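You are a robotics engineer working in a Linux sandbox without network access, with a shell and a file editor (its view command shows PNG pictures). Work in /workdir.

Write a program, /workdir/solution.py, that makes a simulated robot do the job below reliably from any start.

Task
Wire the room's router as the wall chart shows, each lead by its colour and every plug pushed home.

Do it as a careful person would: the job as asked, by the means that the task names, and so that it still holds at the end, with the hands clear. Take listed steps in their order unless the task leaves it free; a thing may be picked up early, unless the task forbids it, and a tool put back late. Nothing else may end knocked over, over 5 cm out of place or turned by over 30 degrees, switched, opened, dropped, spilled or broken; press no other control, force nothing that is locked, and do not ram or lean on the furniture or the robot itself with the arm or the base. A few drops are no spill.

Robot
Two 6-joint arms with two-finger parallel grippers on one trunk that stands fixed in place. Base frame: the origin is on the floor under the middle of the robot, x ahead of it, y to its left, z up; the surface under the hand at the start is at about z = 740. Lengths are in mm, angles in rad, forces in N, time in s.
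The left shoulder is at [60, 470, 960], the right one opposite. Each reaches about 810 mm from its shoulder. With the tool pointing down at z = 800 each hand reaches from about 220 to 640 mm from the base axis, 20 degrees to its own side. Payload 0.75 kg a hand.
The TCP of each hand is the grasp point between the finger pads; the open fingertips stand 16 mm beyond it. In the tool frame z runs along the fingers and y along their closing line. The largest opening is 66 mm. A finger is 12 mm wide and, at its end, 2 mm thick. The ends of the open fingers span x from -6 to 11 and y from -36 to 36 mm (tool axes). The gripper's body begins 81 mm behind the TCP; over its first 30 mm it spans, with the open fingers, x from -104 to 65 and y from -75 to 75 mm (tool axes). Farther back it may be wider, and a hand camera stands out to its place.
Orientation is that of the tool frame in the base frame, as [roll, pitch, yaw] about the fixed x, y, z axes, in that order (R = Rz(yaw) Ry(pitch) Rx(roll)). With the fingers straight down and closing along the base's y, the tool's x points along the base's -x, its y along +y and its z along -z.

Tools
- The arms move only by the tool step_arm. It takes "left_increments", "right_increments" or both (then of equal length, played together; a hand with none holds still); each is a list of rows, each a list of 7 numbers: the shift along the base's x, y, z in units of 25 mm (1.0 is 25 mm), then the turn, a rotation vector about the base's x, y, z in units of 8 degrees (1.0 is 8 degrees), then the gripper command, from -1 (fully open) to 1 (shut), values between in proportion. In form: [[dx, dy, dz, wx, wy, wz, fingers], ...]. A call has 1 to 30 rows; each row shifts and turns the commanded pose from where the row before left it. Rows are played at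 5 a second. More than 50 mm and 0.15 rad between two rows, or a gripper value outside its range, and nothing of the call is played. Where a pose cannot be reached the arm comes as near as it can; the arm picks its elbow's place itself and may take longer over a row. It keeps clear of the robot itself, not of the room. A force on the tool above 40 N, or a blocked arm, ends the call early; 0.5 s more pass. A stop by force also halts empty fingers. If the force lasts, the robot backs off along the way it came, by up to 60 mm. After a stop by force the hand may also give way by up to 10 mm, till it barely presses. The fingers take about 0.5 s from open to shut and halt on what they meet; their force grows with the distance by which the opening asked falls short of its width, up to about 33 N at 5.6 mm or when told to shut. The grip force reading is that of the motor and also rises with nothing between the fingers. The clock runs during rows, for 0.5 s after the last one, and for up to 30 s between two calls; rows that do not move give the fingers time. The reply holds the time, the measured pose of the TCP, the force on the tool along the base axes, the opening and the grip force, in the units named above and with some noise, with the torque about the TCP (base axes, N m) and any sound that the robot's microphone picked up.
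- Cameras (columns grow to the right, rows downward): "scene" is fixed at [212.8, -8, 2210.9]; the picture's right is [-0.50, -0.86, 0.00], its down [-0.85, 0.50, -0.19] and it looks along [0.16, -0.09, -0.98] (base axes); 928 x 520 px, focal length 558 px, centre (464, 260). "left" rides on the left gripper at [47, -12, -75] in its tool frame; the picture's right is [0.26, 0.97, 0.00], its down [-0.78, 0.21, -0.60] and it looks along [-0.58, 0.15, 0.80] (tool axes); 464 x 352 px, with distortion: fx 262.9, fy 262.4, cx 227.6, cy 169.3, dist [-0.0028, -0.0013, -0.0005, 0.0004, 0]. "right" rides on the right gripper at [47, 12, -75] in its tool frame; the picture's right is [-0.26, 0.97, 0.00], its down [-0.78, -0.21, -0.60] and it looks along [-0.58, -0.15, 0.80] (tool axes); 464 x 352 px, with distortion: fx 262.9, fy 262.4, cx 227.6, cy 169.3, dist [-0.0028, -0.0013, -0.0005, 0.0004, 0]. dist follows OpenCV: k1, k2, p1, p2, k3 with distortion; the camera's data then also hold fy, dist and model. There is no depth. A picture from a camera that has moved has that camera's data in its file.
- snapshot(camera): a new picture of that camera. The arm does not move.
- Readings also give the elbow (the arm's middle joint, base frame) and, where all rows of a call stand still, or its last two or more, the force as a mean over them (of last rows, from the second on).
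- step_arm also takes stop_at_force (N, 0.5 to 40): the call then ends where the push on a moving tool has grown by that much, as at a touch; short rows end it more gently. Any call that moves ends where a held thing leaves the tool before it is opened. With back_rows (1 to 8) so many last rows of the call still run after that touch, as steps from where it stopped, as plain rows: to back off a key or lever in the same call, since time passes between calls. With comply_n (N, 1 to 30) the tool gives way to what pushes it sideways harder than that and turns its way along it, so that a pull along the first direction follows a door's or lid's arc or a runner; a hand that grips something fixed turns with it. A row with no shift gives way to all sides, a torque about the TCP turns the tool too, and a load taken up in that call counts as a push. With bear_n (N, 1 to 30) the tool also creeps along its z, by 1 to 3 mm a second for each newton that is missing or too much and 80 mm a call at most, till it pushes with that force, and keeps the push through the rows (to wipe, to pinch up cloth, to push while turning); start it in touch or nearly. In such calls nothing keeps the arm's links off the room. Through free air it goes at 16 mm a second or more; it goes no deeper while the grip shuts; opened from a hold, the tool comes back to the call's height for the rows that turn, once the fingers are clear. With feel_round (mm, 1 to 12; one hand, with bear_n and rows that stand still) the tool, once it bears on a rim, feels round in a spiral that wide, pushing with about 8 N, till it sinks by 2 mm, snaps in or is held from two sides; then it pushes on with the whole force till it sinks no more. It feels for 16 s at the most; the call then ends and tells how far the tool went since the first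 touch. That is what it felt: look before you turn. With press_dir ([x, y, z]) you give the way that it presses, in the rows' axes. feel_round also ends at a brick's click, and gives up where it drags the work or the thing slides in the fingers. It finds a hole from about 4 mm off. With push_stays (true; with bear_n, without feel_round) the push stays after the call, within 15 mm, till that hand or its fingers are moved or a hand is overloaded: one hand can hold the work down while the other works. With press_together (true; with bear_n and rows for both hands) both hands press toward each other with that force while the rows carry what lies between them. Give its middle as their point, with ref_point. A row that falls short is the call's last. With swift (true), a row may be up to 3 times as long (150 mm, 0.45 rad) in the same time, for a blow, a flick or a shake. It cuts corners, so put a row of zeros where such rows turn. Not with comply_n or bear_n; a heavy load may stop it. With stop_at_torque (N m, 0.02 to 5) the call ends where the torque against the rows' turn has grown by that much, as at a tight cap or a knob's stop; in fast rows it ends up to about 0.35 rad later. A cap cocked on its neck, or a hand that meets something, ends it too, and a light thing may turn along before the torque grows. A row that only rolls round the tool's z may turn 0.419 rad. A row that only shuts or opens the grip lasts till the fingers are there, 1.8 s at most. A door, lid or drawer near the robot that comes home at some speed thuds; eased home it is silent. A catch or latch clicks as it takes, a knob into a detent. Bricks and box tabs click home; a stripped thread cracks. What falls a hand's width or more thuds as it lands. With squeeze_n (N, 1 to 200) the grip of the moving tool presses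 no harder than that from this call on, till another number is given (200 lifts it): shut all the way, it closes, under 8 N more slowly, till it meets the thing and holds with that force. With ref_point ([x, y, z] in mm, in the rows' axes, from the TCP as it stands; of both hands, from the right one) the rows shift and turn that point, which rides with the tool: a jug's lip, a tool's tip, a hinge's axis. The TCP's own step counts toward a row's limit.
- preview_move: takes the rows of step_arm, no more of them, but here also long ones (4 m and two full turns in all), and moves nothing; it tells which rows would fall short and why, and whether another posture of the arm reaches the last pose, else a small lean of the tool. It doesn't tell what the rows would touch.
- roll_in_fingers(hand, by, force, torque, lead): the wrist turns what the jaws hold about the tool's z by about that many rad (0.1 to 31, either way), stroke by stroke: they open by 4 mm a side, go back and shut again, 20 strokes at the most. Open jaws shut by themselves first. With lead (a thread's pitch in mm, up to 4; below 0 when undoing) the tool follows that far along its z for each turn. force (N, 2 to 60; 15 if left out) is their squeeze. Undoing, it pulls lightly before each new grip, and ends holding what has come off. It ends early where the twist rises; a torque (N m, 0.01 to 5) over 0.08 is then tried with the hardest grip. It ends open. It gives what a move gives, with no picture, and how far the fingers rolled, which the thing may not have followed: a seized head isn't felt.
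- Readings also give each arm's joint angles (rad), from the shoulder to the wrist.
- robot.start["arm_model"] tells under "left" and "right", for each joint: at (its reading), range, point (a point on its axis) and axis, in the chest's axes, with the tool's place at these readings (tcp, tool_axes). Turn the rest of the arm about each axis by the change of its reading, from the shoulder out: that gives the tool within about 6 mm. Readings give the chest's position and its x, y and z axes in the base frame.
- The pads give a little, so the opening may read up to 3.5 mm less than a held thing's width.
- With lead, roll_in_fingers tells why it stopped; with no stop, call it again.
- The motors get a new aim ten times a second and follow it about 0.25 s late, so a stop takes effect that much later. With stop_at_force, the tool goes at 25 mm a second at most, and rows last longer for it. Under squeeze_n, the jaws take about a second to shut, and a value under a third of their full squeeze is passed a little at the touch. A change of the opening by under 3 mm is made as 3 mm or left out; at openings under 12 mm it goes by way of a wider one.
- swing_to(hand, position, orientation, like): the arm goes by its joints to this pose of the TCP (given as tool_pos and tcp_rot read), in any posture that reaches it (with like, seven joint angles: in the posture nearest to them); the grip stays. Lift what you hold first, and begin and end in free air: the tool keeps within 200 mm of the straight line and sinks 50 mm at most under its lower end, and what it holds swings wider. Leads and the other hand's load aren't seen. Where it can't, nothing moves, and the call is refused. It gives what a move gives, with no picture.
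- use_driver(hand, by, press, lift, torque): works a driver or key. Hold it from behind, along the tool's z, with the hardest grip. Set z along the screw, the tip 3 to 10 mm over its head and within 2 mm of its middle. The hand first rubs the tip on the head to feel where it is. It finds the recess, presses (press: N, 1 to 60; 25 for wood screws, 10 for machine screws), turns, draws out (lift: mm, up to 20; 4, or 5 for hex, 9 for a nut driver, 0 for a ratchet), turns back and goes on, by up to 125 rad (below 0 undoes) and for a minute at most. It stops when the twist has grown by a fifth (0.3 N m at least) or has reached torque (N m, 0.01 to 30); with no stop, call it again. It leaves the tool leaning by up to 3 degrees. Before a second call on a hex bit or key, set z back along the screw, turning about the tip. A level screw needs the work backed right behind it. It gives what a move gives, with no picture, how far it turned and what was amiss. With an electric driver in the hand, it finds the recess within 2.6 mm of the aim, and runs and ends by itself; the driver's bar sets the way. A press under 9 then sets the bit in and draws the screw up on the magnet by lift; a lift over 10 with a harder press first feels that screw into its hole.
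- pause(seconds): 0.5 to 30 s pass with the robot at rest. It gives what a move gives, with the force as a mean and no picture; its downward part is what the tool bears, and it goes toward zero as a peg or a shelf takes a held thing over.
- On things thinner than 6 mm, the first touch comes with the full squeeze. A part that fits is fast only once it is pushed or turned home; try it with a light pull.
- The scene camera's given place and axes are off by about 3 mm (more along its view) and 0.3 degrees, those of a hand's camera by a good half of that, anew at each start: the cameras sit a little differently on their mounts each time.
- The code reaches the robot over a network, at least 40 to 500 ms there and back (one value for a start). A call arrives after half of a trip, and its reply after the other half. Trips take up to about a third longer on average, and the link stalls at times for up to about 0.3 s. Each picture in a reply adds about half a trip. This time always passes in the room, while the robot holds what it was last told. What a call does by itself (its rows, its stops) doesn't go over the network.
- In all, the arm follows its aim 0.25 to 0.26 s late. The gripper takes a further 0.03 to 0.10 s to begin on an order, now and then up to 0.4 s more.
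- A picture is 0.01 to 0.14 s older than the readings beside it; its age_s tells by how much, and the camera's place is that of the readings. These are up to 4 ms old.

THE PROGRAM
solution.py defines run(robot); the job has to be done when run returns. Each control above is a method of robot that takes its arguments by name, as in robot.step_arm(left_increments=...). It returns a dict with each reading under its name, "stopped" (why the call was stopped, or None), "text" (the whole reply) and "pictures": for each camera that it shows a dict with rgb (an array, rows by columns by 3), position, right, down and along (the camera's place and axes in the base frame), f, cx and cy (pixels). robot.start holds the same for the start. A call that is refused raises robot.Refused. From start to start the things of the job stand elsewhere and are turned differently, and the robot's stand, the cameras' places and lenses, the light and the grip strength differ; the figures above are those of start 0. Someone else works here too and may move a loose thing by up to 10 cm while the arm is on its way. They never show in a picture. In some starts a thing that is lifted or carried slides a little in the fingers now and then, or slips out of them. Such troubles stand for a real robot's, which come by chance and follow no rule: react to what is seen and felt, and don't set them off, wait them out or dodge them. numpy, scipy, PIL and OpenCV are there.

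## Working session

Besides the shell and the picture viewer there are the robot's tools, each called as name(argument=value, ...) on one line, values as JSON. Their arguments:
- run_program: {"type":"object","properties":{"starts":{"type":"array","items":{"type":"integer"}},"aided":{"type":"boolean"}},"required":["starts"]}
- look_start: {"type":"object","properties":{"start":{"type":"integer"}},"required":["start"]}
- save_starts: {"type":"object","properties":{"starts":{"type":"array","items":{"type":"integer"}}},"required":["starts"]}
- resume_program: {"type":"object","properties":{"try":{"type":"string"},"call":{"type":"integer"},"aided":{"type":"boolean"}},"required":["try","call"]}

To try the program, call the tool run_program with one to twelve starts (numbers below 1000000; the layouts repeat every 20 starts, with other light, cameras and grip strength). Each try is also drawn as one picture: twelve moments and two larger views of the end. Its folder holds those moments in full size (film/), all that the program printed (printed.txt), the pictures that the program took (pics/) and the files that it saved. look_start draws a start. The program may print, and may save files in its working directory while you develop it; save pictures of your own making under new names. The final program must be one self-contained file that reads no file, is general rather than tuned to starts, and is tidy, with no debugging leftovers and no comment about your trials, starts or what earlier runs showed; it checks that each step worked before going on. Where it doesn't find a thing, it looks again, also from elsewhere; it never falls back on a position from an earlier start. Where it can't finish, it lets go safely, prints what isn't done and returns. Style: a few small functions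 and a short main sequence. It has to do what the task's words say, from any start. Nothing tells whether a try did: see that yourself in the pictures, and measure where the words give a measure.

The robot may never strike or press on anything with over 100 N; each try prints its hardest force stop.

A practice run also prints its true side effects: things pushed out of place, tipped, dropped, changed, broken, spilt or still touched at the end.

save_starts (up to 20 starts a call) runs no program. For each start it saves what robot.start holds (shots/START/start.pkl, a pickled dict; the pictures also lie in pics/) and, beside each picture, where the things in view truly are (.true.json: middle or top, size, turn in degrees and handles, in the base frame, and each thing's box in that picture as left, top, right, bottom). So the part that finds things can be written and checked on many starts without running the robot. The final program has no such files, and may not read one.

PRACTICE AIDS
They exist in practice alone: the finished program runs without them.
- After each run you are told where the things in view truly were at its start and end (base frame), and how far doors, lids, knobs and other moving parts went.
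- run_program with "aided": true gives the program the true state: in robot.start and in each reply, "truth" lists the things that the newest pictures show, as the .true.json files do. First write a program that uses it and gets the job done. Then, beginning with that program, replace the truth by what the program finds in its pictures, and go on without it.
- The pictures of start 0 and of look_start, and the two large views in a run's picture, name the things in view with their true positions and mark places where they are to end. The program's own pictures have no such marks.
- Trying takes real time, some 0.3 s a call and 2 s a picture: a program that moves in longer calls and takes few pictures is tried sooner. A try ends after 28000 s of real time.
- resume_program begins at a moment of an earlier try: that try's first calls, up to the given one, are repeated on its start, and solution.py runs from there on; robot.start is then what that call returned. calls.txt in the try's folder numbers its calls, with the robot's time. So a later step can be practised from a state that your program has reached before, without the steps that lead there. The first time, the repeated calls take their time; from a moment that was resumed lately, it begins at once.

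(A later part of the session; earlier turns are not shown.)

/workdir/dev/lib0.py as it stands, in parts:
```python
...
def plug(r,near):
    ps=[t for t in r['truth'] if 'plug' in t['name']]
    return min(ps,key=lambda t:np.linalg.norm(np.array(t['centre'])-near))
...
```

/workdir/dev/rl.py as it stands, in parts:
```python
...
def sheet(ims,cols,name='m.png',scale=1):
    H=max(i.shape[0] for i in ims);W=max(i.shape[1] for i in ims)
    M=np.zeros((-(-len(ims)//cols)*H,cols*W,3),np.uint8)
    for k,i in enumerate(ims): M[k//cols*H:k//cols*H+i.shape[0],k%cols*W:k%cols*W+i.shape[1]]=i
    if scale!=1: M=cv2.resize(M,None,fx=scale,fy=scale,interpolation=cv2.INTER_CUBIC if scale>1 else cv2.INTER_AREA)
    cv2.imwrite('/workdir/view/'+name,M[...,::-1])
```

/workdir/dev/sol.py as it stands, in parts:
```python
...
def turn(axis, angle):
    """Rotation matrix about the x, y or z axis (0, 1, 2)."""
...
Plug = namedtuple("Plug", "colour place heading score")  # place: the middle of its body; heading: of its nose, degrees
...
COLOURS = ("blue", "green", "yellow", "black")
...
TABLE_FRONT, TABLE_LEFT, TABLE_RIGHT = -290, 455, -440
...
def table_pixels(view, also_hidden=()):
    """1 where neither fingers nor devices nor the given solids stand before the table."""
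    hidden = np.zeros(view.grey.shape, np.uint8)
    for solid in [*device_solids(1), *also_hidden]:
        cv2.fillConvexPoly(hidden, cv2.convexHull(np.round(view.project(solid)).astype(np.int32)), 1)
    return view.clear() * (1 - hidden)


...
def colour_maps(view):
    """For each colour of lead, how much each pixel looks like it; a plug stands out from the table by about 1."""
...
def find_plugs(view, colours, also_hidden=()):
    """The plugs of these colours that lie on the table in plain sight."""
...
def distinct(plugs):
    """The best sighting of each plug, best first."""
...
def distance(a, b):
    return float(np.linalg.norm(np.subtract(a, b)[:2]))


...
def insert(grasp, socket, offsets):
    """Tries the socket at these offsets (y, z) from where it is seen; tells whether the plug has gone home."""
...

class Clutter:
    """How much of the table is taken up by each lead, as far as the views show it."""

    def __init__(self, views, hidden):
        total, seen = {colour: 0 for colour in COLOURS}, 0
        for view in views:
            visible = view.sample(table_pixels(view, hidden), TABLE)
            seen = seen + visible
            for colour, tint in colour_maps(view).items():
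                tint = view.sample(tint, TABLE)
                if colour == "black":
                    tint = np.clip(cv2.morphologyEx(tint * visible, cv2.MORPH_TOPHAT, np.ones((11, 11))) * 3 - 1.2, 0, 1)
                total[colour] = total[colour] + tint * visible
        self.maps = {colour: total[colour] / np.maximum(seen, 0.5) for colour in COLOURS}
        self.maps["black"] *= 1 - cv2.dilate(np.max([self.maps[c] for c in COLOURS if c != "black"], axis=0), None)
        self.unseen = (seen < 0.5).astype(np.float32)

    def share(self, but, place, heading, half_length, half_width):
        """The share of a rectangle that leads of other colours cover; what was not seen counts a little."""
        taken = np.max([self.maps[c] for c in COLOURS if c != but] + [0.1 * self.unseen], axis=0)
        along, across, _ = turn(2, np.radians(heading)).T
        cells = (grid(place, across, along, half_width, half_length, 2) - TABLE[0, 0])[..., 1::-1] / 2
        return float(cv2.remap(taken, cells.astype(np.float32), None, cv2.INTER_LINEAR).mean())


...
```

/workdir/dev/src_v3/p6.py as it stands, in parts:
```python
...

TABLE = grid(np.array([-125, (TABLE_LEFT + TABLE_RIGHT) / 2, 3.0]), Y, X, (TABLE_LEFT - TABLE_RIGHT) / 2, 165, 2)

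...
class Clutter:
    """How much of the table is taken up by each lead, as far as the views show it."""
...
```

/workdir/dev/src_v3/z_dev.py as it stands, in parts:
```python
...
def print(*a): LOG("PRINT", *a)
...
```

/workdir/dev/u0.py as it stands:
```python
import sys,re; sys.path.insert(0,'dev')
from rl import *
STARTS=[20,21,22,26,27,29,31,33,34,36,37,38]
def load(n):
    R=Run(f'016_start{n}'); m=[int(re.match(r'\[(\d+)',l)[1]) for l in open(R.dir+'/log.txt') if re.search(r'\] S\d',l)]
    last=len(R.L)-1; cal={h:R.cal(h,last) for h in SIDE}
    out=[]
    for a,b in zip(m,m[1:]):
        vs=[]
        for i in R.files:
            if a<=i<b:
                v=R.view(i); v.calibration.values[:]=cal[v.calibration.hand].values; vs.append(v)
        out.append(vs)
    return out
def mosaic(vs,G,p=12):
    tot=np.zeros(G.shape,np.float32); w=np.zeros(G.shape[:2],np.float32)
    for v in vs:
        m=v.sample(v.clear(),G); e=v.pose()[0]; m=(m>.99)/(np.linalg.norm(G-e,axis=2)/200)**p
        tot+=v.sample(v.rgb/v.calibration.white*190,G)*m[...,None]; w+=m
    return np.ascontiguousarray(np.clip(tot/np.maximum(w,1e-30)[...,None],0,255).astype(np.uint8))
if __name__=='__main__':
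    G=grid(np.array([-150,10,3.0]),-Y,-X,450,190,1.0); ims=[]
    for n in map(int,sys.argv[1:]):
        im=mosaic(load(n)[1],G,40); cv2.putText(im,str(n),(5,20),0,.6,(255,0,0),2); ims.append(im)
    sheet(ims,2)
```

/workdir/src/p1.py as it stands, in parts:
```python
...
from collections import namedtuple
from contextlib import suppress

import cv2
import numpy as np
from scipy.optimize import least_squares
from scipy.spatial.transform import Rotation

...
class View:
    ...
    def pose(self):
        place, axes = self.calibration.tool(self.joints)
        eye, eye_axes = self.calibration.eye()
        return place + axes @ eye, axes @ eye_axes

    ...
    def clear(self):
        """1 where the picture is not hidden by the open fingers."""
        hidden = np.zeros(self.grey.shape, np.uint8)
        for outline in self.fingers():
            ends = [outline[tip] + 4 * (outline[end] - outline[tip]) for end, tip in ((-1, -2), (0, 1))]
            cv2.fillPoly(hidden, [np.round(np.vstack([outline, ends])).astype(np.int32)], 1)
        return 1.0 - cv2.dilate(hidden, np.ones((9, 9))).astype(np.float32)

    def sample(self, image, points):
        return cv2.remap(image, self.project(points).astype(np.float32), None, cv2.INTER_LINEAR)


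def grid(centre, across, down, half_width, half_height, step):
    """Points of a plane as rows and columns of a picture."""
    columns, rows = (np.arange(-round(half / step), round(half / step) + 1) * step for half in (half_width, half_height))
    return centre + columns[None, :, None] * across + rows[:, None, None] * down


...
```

View /workdir/view/m.png

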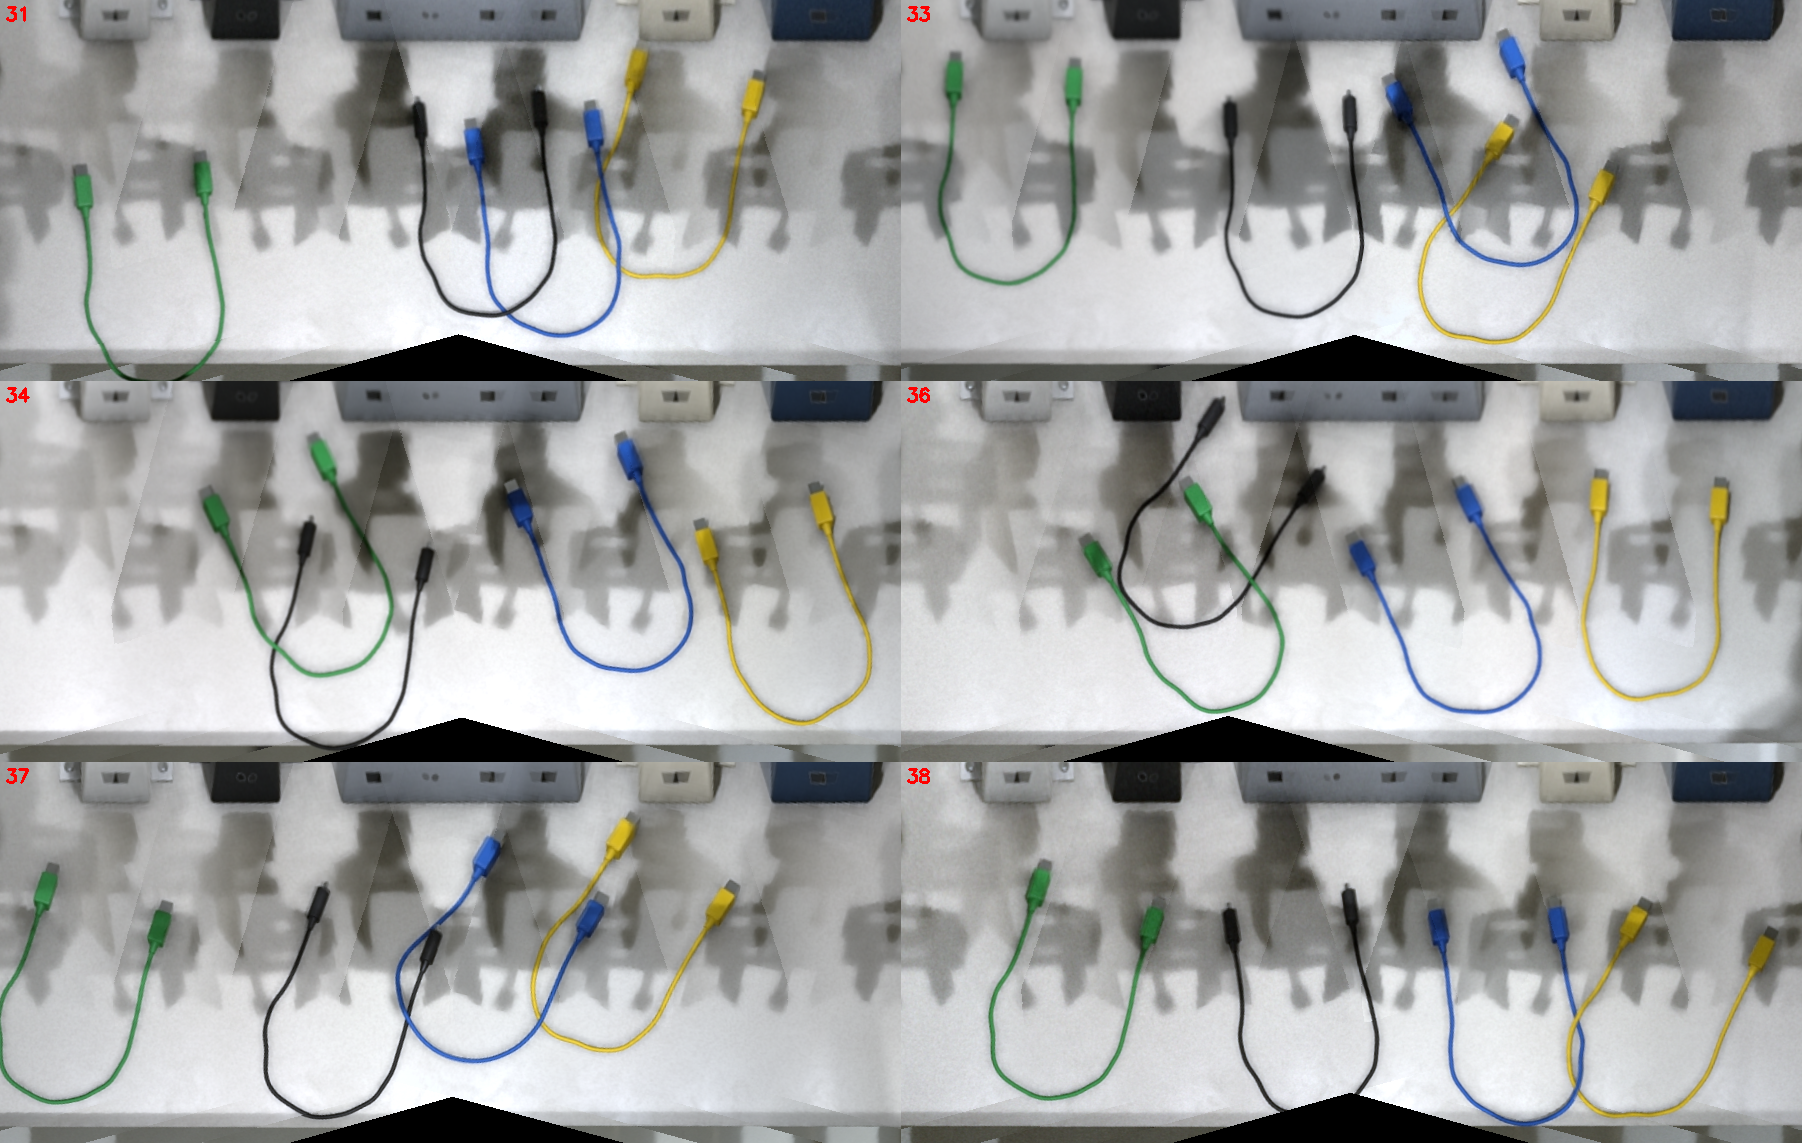

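```bash
cd /workdir && python - <<'P'
p=open('src/p1.py').read()
p=p.replace("from scipy.optimize import least_squares\n","from scipy.ndimage import gaussian_filter1d\nfrom scipy.optimize import least_squares\nfrom scipy.sparse import coo_matrix, csgraph\n")
p=p.replace("from contextlib import suppress\n","from contextlib import suppress\nfrom itertools import combinations\n")
open('src/p1.py','w').write(p)
p=open('src/p6.py').read()
p=p.replace("TABLE = grid(np.array([-125, (TABLE_LEFT + TABLE_RIGHT) / 2, 3.0]), Y, X, (TABLE_LEFT - TABLE_RIGHT) / 2, 165, 2)",
"TABLE = grid(np.array([-160, (TABLE_LEFT + TABLE_RIGHT) / 2, 3.0]), Y, X, (TABLE_LEFT - TABLE_RIGHT) / 2 + 40, 200, 2)")
p+='''
    def trace(self, plugs):
        """The course of a lead from one plug to the other: the cheapest way over the cells that show its colour."""
        unknown = np.maximum(self.unseen, TABLE[..., 0] < TABLE_FRONT - 15)
        toll = 1 / (0.002 + np.clip(self.maps[plugs[0].colour], 0.12 * unknown, 0.6) ** 2).ravel()
        cells, width = TABLE.reshape(-1, 3), TABLE.shape[1]
        here = np.arange(len(cells) - width - 1).repeat(4)
        there = here + np.resize([1, width - 1, width, width + 1], len(here))
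        tolls = (toll[here] + toll[there]) * np.linalg.norm(cells[here] - cells[there], axis=1)
        first, last = (np.linalg.norm(cells - plug.place, axis=1).argmin() for plug in plugs)
        graph = coo_matrix((tolls, (here, there)), (len(cells), len(cells))).tocsr()
        onward = csgraph.dijkstra(graph, directed=False, indices=last, return_predecessors=True)[1]
        course = [first]
        while course[-1] != last:
            course.append(onward[course[-1]])
        return gaussian_filter1d(cells[course], 3, axis=0, mode="nearest")


def unbroken(view, colour, course, index):
    """How much of a cable shows at its thinnest near a point of its course, as a share of its usual width."""
    points = course[max(index - 9, 0):index + 10]
    points = cv2.resize(points, (3, 4 * len(points)))
    across = np.cross(Z, np.gradient(gaussian_filter1d(points, 3, axis=0), axis=0))
    strip = points[:, None] + np.arange(-7, 7.1, 0.5)[:, None] * (across / np.linalg.norm(across, axis=1, keepdims=True))[:, None]
    if view.sample(view.clear(), strip).min() < 0.99:
        return None
    widths = view.sample(colour_maps(view)[colour], strip).sum(axis=1)
    return widths.min() / max(np.median(widths), 1)


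Crossing = namedtuple("Crossing", "upper lower sense shares")  # shares: how far along each of the two it lies


def find_crossings(views, courses):
    """Where the leads cross, and which of them lies on top."""
    crossings = []
    for pair in combinations(courses, 2):
        a, b = (courses[colour] for colour in pair)
        sides = np.cross(np.diff(a, axis=0)[:, None], b - a[:-1, None])[..., 2] > 0
        other_sides = np.cross(np.diff(b, axis=0), a[:, None] - b[:-1])[..., 2] > 0
        for i, j in np.argwhere((sides[:, 1:] != sides[:, :-1]) & (other_sides[1:] != other_sides[:-1])):
            res = []
            for view in sorted(views, key=lambda v: distance(v.pose()[0], a[i])):
                res.append((round(distance(view.pose()[0], a[i])), unbroken(view, pair[0], a, i), unbroken(view, pair[1], b, j)))
            crossings.append((pair, a[i], sides[i, j], [r for r in res if r[1] is not None and r[2] is not None]))
    return crossings
'''
open('src/p6.py','w').write(p)
P
sh dev/build.sh
cat > dev/u1.py <<'E'
import sys,time; sys.path.insert(0,'dev')
from u0 import *
G=grid(np.array([-160,10,3.0]),-Y,-X,480,200,1.5); ims=[]
for n in map(int,sys.argv[1:]) if sys.argv[1:] else STARTS:
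    vs=load(n)[1]; t=time.time()
    plugs=distinct([p for v in vs for p in find_plugs(v,COLOURS)]); t1=time.time()
    cl=Clutter(vs,[]); courses={}
    for c in ('green','black','blue','yellow'):
        P=[p for p in plugs if p.colour==c]
        if len(P)<2 or P[1].score<0.72 or (len(P)>2 and P[2].score>0.6): print('  ',c,[(p.place[:2].round(),round(p.score,2)) for p in P])
        if len(P)>=2: courses[c]=cl.trace(sorted(P[:2],key=lambda p:-p.place[1]))
    cr=find_crossings(vs,courses)
    print(n,'t',round(t1-t,1),round(time.time()-t1,1),{c:round(np.linalg.norm(np.diff(k,axis=0),axis=1).sum()) for c,k in courses.items()})
    for c in cr: print('    ',c[0],c[1][:2].round(),c[2],[(d,round(float(a),2),round(float(b),2)) for d,a,b in c[3]])
    im=mosaic(vs,G,40); cv2.putText(im,str(n),(5,20),0,.6,(255,0,0),2)
    for k in courses.values(): cv2.polylines(im,[((G[0,0]-k)[:,1::-1]/1.5*16).astype(np.int32)],False,(255,0,0),1,cv2.LINE_AA,4)
    ims.append(im)
sheet(ims,3)
E
python dev/u1.py
```

```text
20 t 12.6 0.8 {'green': 462, 'black': 459, 'blue': 460, 'yellow': 462}
     ('blue', 'yellow') [-264. -162.] True [(8, 0.81, 0.0), (125, 0.69, 0.0), (242, 0.86, 0.0)]
     ('blue', 'yellow') [-206. -174.] False [(59, 0.0, 0.79)]
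21 t 10.7 0.7 {'green': 459, 'black': 460, 'blue': 461, 'yellow': 462}
     ('green', 'black') [-234.  142.] True [(40, 0.91, 0.66), (92, 0.89, 0.67), (148, 0.95, 0.61)]
   black [(array([-44., 164.]), 0.93), (array([-30.,  45.]), 0.91), (array([-120.,  163.]), 0.6), (array([-185.,   32.]), 0.56), (array([-140.,  164.]), 0.51)]
22 t 10.2 0.6 {'green': 459, 'black': 461, 'blue': 462, 'yellow': 462}
     ('green', 'black') [-196.  145.] True [(66, 0.84, 0.01), (108, 0.9, 0.22)]
26 t 11.4 0.6 {'green': 459, 'black': 459, 'blue': 461, 'yellow': 463}
     ('green', 'black') [-190.  193.] True [(76, 0.87, 0.44)]
27 t 10.2 0.6 {'green': 461, 'black': 460, 'blue': 461, 'yellow': 462}
     ('green', 'black') [-270.  153.] True [(18, 0.0, 0.46), (99, 0.0, 0.83)]
   black [(array([-114.,  157.]), 0.92), (array([-44.,  60.]), 0.82), (array([-120.,    3.]), 0.67), (array([-221.,   84.]), 0.56), (array([-116.,   98.]), 0.55), (array([-248.,   46.]), 0.54)]
29 t 12.6 0.6 {'green': 460, 'black': 459, 'blue': 459, 'yellow': 466}
     ('blue', 'yellow') [-212. -187.] True [(61, 0.67, 0.0)]
31 t 11.5 0.7 {'green': 462, 'black': 462, 'blue': 466, 'yellow': 463}
     ('black', 'blue') [-272.  -44.] True [(16, 0.75, 0.02), (112, 0.51, 0.1)]
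     ('blue', 'yellow') [-226. -158.] True [(36, 0.85, 0.0)]
     ('blue', 'yellow') [-136. -141.] False [(127, 0.76, 0.0), (159, 0.49, 0.0)]
   black [(array([-77.,  11.]), 0.93), (array([-83., 131.]), 0.88), (array([-133.,  134.]), 0.74), (array([-129.,    5.]), 0.74), (array([-211.,  124.]), 0.55), (array([-178.,   -2.]), 0.55), (array([-250.,  107.]), 0.53), (array([-180.,  128.]), 0.52), (array([-261.,   38.]), 0.51)]
33 t 10.1 0.6 {'green': 461, 'black': 462, 'blue': 462, 'yellow': 461}
     ('blue', 'yellow') [-174.  -86.] True [(97, 0.72, 0.0)]
   black [(array([-146.,   36.]), 0.9), (array([-120.,  154.]), 0.9), (array([-125.,  229.]), 0.65), (array([-125.,   97.]), 0.52)]
34 t 10.7 0.6 {'green': 460, 'black': 463, 'blue': 461, 'yellow': 462}
     ('green', 'black') [-224.  185.] True [(43, 0.87, 0.52)]
   black [(array([ -1., 151.]), 0.91), (array([-69.,  51.]), 0.81), (array([-116.,  229.]), 0.65), (array([-133.,   89.]), 0.57), (array([-81., 203.]), 0.52)]
36 t 10.0 0.6 {'green': 462, 'black': 461, 'blue': 459, 'yellow': 459}
     ('green', 'black') [-162.  109.] True []
37 t 10.8 0.6 {'green': 463, 'black': 464, 'blue': 459, 'yellow': 463}
     ('black', 'blue') [-214.   52.] True [(42, -0.54, 0.92)]
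     ('blue', 'yellow') [-218.  -81.] True [(58, 0.8, 0.0)]
   black [(array([-107.,   11.]), 0.92), (array([-127.,  130.]), 0.92), (array([-136.,    4.]), 0.68), (array([-188.,  117.]), 0.64), (array([-175.,    1.]), 0.62)]
38 t 12.4 0.6 {'green': 463, 'black': 458, 'blue': 463, 'yellow': 464}
     ('blue', 'yellow') [-288. -215.] True [(65, 0.82, 0.0), (177, 0.71, 0.0)]
     ('blue', 'yellow') [-216. -215.] False [(75, 0.0, 0.91)]
```

View /workdir/view/m.png

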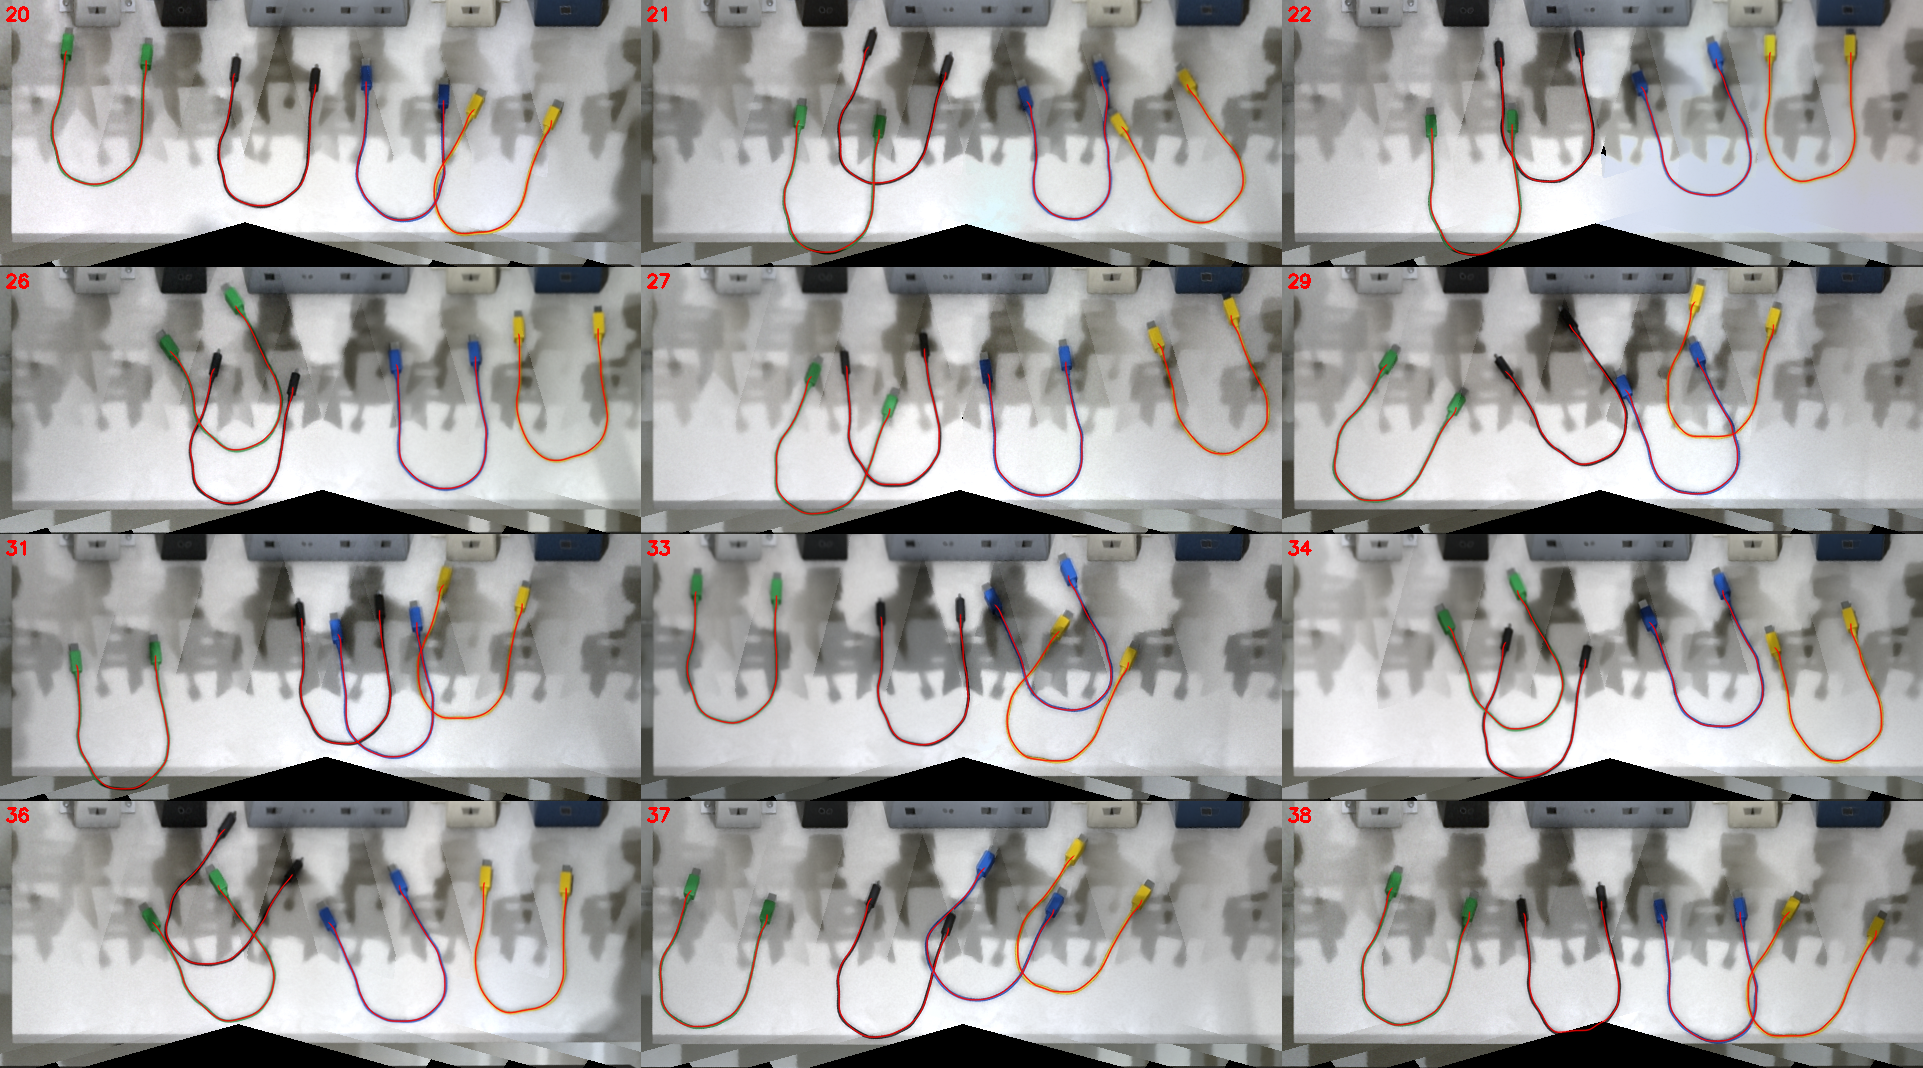

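```bash
cd /workdir && python - <<'P'
p=open('src/p6.py').read()
a=p.index('class Clutter')
p=p[:a]+'''Crossing = namedtuple("Crossing", "upper lower sense shares")  # shares: how far along the upper and the lower it lies


def on_table(image, points):
    """The values of a map of the table at these points."""
    return cv2.remap(image, ((points - TABLE[0, 0])[..., 1::-1] / 2).astype(np.float32), None, cv2.INTER_LINEAR)


class Clutter:
    """Maps of the table that show where each lead lies, as far as the views do."""

    def __init__(self, views, hidden):
        total, seen = {colour: 0 for colour in COLOURS}, 0
        for view in views:
            visible = view.sample(table_pixels(view, hidden), TABLE)
            weight = visible * (500 / np.linalg.norm(TABLE - view.pose()[0], axis=2)).astype(np.float32) ** POW
            seen = seen + weight
            for colour, tint in colour_maps(view).items():
                tint = view.sample(tint, TABLE)
                if colour == "black":
                    tint = np.clip(cv2.morphologyEx(tint * visible, cv2.MORPH_TOPHAT, np.ones((11, 11))) * 3 - 1.2, 0, 1)
                total[colour] = total[colour] + tint * weight
        self.maps = {colour: total[colour] / np.maximum(seen, 0.5) for colour in COLOURS}
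        self.maps["black"] *= 1 - cv2.dilate(np.max([self.maps[c] for c in COLOURS if c != "black"], axis=0), None)
        self.unseen = (seen < 0.5).astype(np.float32)

    def share(self, but, place, heading, half_length, half_width):
        """The share of a rectangle that leads of other colours cover; what was not seen counts a little."""
        along, across, _ = turn(2, np.radians(heading)).T
        points = grid(place, across, along, half_width, half_length, 2)
        taken = [on_table(self.maps[colour], points) for colour in COLOURS if colour != but]
        return float(np.max(taken + [0.1 * on_table(self.unseen, points)], axis=0).mean())

    def trace(self, plugs):
        """The course of a lead from one plug to the other: the cheapest way over the cells that show its colour."""
        unknown = np.maximum(self.unseen, TABLE[..., 0] < TABLE_FRONT - 15)
        toll = 1 / (0.002 + np.clip(self.maps[plugs[0].colour], 0.12 * unknown, 0.6) ** 2).ravel()
        cells, width = TABLE.reshape(-1, 3), TABLE.shape[1]
        here = np.arange(len(cells) - width - 1).repeat(4)
        there = here + np.resize([1, width - 1, width, width + 1], len(here))
        tolls = (toll[here] + toll[there]) * np.linalg.norm(cells[here] - cells[there], axis=1)
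        first, last = (np.linalg.norm(cells - plug.place, axis=1).argmin() for plug in plugs)
        graph = coo_matrix((tolls, (here, there)), (len(cells), len(cells))).tocsr()
        onward = csgraph.dijkstra(graph, directed=False, indices=last, return_predecessors=True)[1]
        course = [first]
        while course[-1] != last:
            course.append(onward[course[-1]])
        return gaussian_filter1d(cells[course], 3, axis=0, mode="nearest")

    def unbroken(self, colour, course, index):
        """How much of a cable shows at its thinnest near a point of its course, as a share of its usual width."""
        near = np.s_[max(index - 9, 0):index + 10]
        across = np.cross(Z, np.gradient(course, axis=0))[near]
        strip = course[near, None] + np.arange(-3, 3.1, 0.5)[:, None] * across[:, None]
        widths = on_table(self.maps[colour], strip).sum(axis=1)
        return widths.min() / max(np.median(widths), 1)

    def crossings(self, courses):
        """Where the leads cross; the one that shows no gap there lies on top."""
        found = []
        for pair in combinations(courses, 2):
            a, b = (courses[colour] for colour in pair)
            beside_a = np.cross(np.diff(a, axis=0)[:, None], b - a[:-1, None])[..., 2] > 0
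            beside_b = np.cross(np.diff(b, axis=0), a[:, None] - b[:-1])[..., 2] > 0
            for i, j in np.argwhere(np.diff(beside_a, axis=1) & np.diff(beside_b, axis=0)):
                found.append((pair, a[i], beside_a[i, j], self.unbroken(pair[0], a, i), self.unbroken(pair[1], b, j)))
        return found
'''
open('src/p6.py','w').write(p)
P
sh dev/build.sh
cat > dev/u1.py <<'E'
import sys,time; sys.path.insert(0,'dev')
from u0 import *
import sol
cache=pickle.load(open('dev/u1.pkl','rb')) if os.path.exists('dev/u1.pkl') else {}
for n in STARTS:
    vs=load(n)[1]
    if n not in cache: cache[n]=[tuple(p) for p in distinct([p for v in vs for p in find_plugs(v,COLOURS)])]
    plugs=[Plug(*p) for p in cache[n]]
    for sol.POW in (0,6,16):
        cl=Clutter(vs,[]); courses={}
        for c in ('green','black','blue','yellow'):
            P=[p for p in plugs if p.colour==c]
            courses[c]=cl.trace(sorted(P[:2],key=lambda p:-p.place[1]))
        print(n,sol.POW,[round(np.linalg.norm(np.diff(k,axis=0),axis=1).sum()) for c,k in courses.items()],[(c[0][0][:3],c[0][1][:3],int(c[2]),round(float(c[3]),2),round(float(c[4]),2)) for c in cl.crossings(courses)])
pickle.dump(cache,open('dev/u1.pkl','wb'))
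E
python dev/u1.py
```

```text
20 0 [462, 459, 460, 462] [('blu', 'yel', 1, 0.9, 0.03), ('blu', 'yel', 0, 0.0, 0.95)]
20 6 [462, 459, 460, 462] [('blu', 'yel', 1, 0.92, 0.02), ('blu', 'yel', 0, 0.0, 0.88)]
20 16 [462, 459, 459, 461] [('blu', 'yel', 1, 0.91, 0.01), ('blu', 'yel', 0, 0.0, 0.79)]
21 0 [459, 460, 461, 462] [('gre', 'bla', 1, 0.94, 0.0)]
21 6 [459, 460, 461, 463] [('gre', 'bla', 1, 0.93, 0.0)]
21 16 [459, 460, 461, 463] [('gre', 'bla', 1, 0.93, 0.0)]
22 0 [459, 461, 462, 462] [('gre', 'bla', 1, 0.91, 0.01)]
22 6 [459, 461, 461, 463] [('gre', 'bla', 1, 0.9, 0.01)]
22 16 [460, 461, 461, 463] [('gre', 'bla', 1, 0.85, 0.01)]
26 0 [459, 459, 461, 463] [('gre', 'bla', 1, 0.64, 0.0)]
26 6 [459, 460, 462, 464] [('gre', 'bla', 1, 0.65, 0.0)]
26 16 [460, 460, 462, 463] [('gre', 'bla', 1, 0.66, 0.0)]
27 0 [461, 460, 461, 462] [('gre', 'bla', 1, 0.25, 0.6)]
27 6 [461, 460, 461, 463] [('gre', 'bla', 1, 0.22, 0.52)]
27 16 [461, 461, 461, 462] [('gre', 'bla', 1, 0.17, 0.41)]
29 0 [460, 459, 459, 466] [('blu', 'yel', 1, 0.81, 0.01)]
29 6 [460, 459, 459, 466] [('blu', 'yel', 1, 0.82, 0.0)]
29 16 [460, 459, 459, 466] [('blu', 'yel', 1, 0.74, 0.0)]
31 0 [462, 462, 466, 463] [('bla', 'blu', 1, 0.04, 0.29), ('blu', 'yel', 1, 0.79, 0.03), ('blu', 'yel', 0, 0.7, 0.0)]
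31 6 [462, 462, 466, 463] [('bla', 'blu', 1, 0.05, 0.31), ('blu', 'yel', 1, 0.8, 0.02), ('blu', 'yel', 0, 0.73, 0.0)]
31 16 [461, 462, 466, 463] [('bla', 'blu', 1, 0.05, 0.33), ('blu', 'yel', 1, 0.83, 0.02), ('blu', 'yel', 0, 0.76, 0.0)]
33 0 [461, 462, 462, 461] [('blu', 'yel', 1, 0.78, 0.0)]
33 6 [461, 462, 462, 461] [('blu', 'yel', 1, 0.75, 0.0)]
33 16 [461, 462, 462, 461] [('blu', 'yel', 1, 0.78, 0.0)]
34 0 [460, 463, 461, 462] [('gre', 'bla', 1, 0.83, 0.0)]
34 6 [461, 463, 461, 462] [('gre', 'bla', 1, 0.88, 0.0)]
34 16 [461, 463, 461, 461] [('gre', 'bla', 1, 0.91, 0.0)]
36 0 [462, 461, 459, 459] [('gre', 'bla', 1, 0.87, 0.0)]
36 6 [461, 461, 460, 460] [('gre', 'bla', 1, 0.87, 0.0)]
36 16 [461, 461, 460, 460] [('gre', 'bla', 1, 0.87, 0.0)]
37 0 [463, 464, 459, 463] [('bla', 'blu', 1, 0.0, 0.81), ('blu', 'yel', 1, 0.8, 0.2)]
37 6 [463, 464, 459, 464] [('bla', 'blu', 1, 0.0, 0.84), ('blu', 'yel', 1, 0.87, 0.12)]
37 16 [462, 464, 459, 465] [('bla', 'blu', 1, 0.0, 0.84), ('blu', 'yel', 1, 0.87, 0.05)]
38 0 [463, 458, 463, 464] [('blu', 'yel', 1, 0.83, 0.05), ('blu', 'yel', 0, 0.01, 0.84)]
38 6 [463, 459, 463, 464] [('blu', 'yel', 1, 0.82, 0.02), ('blu', 'yel', 0, 0.01, 0.88)]
38 16 [462, 459, 463, 464] [('blu', 'yel', 1, 0.78, 0.01), ('blu', 'yel', 0, 0.0, 0.91)]
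```

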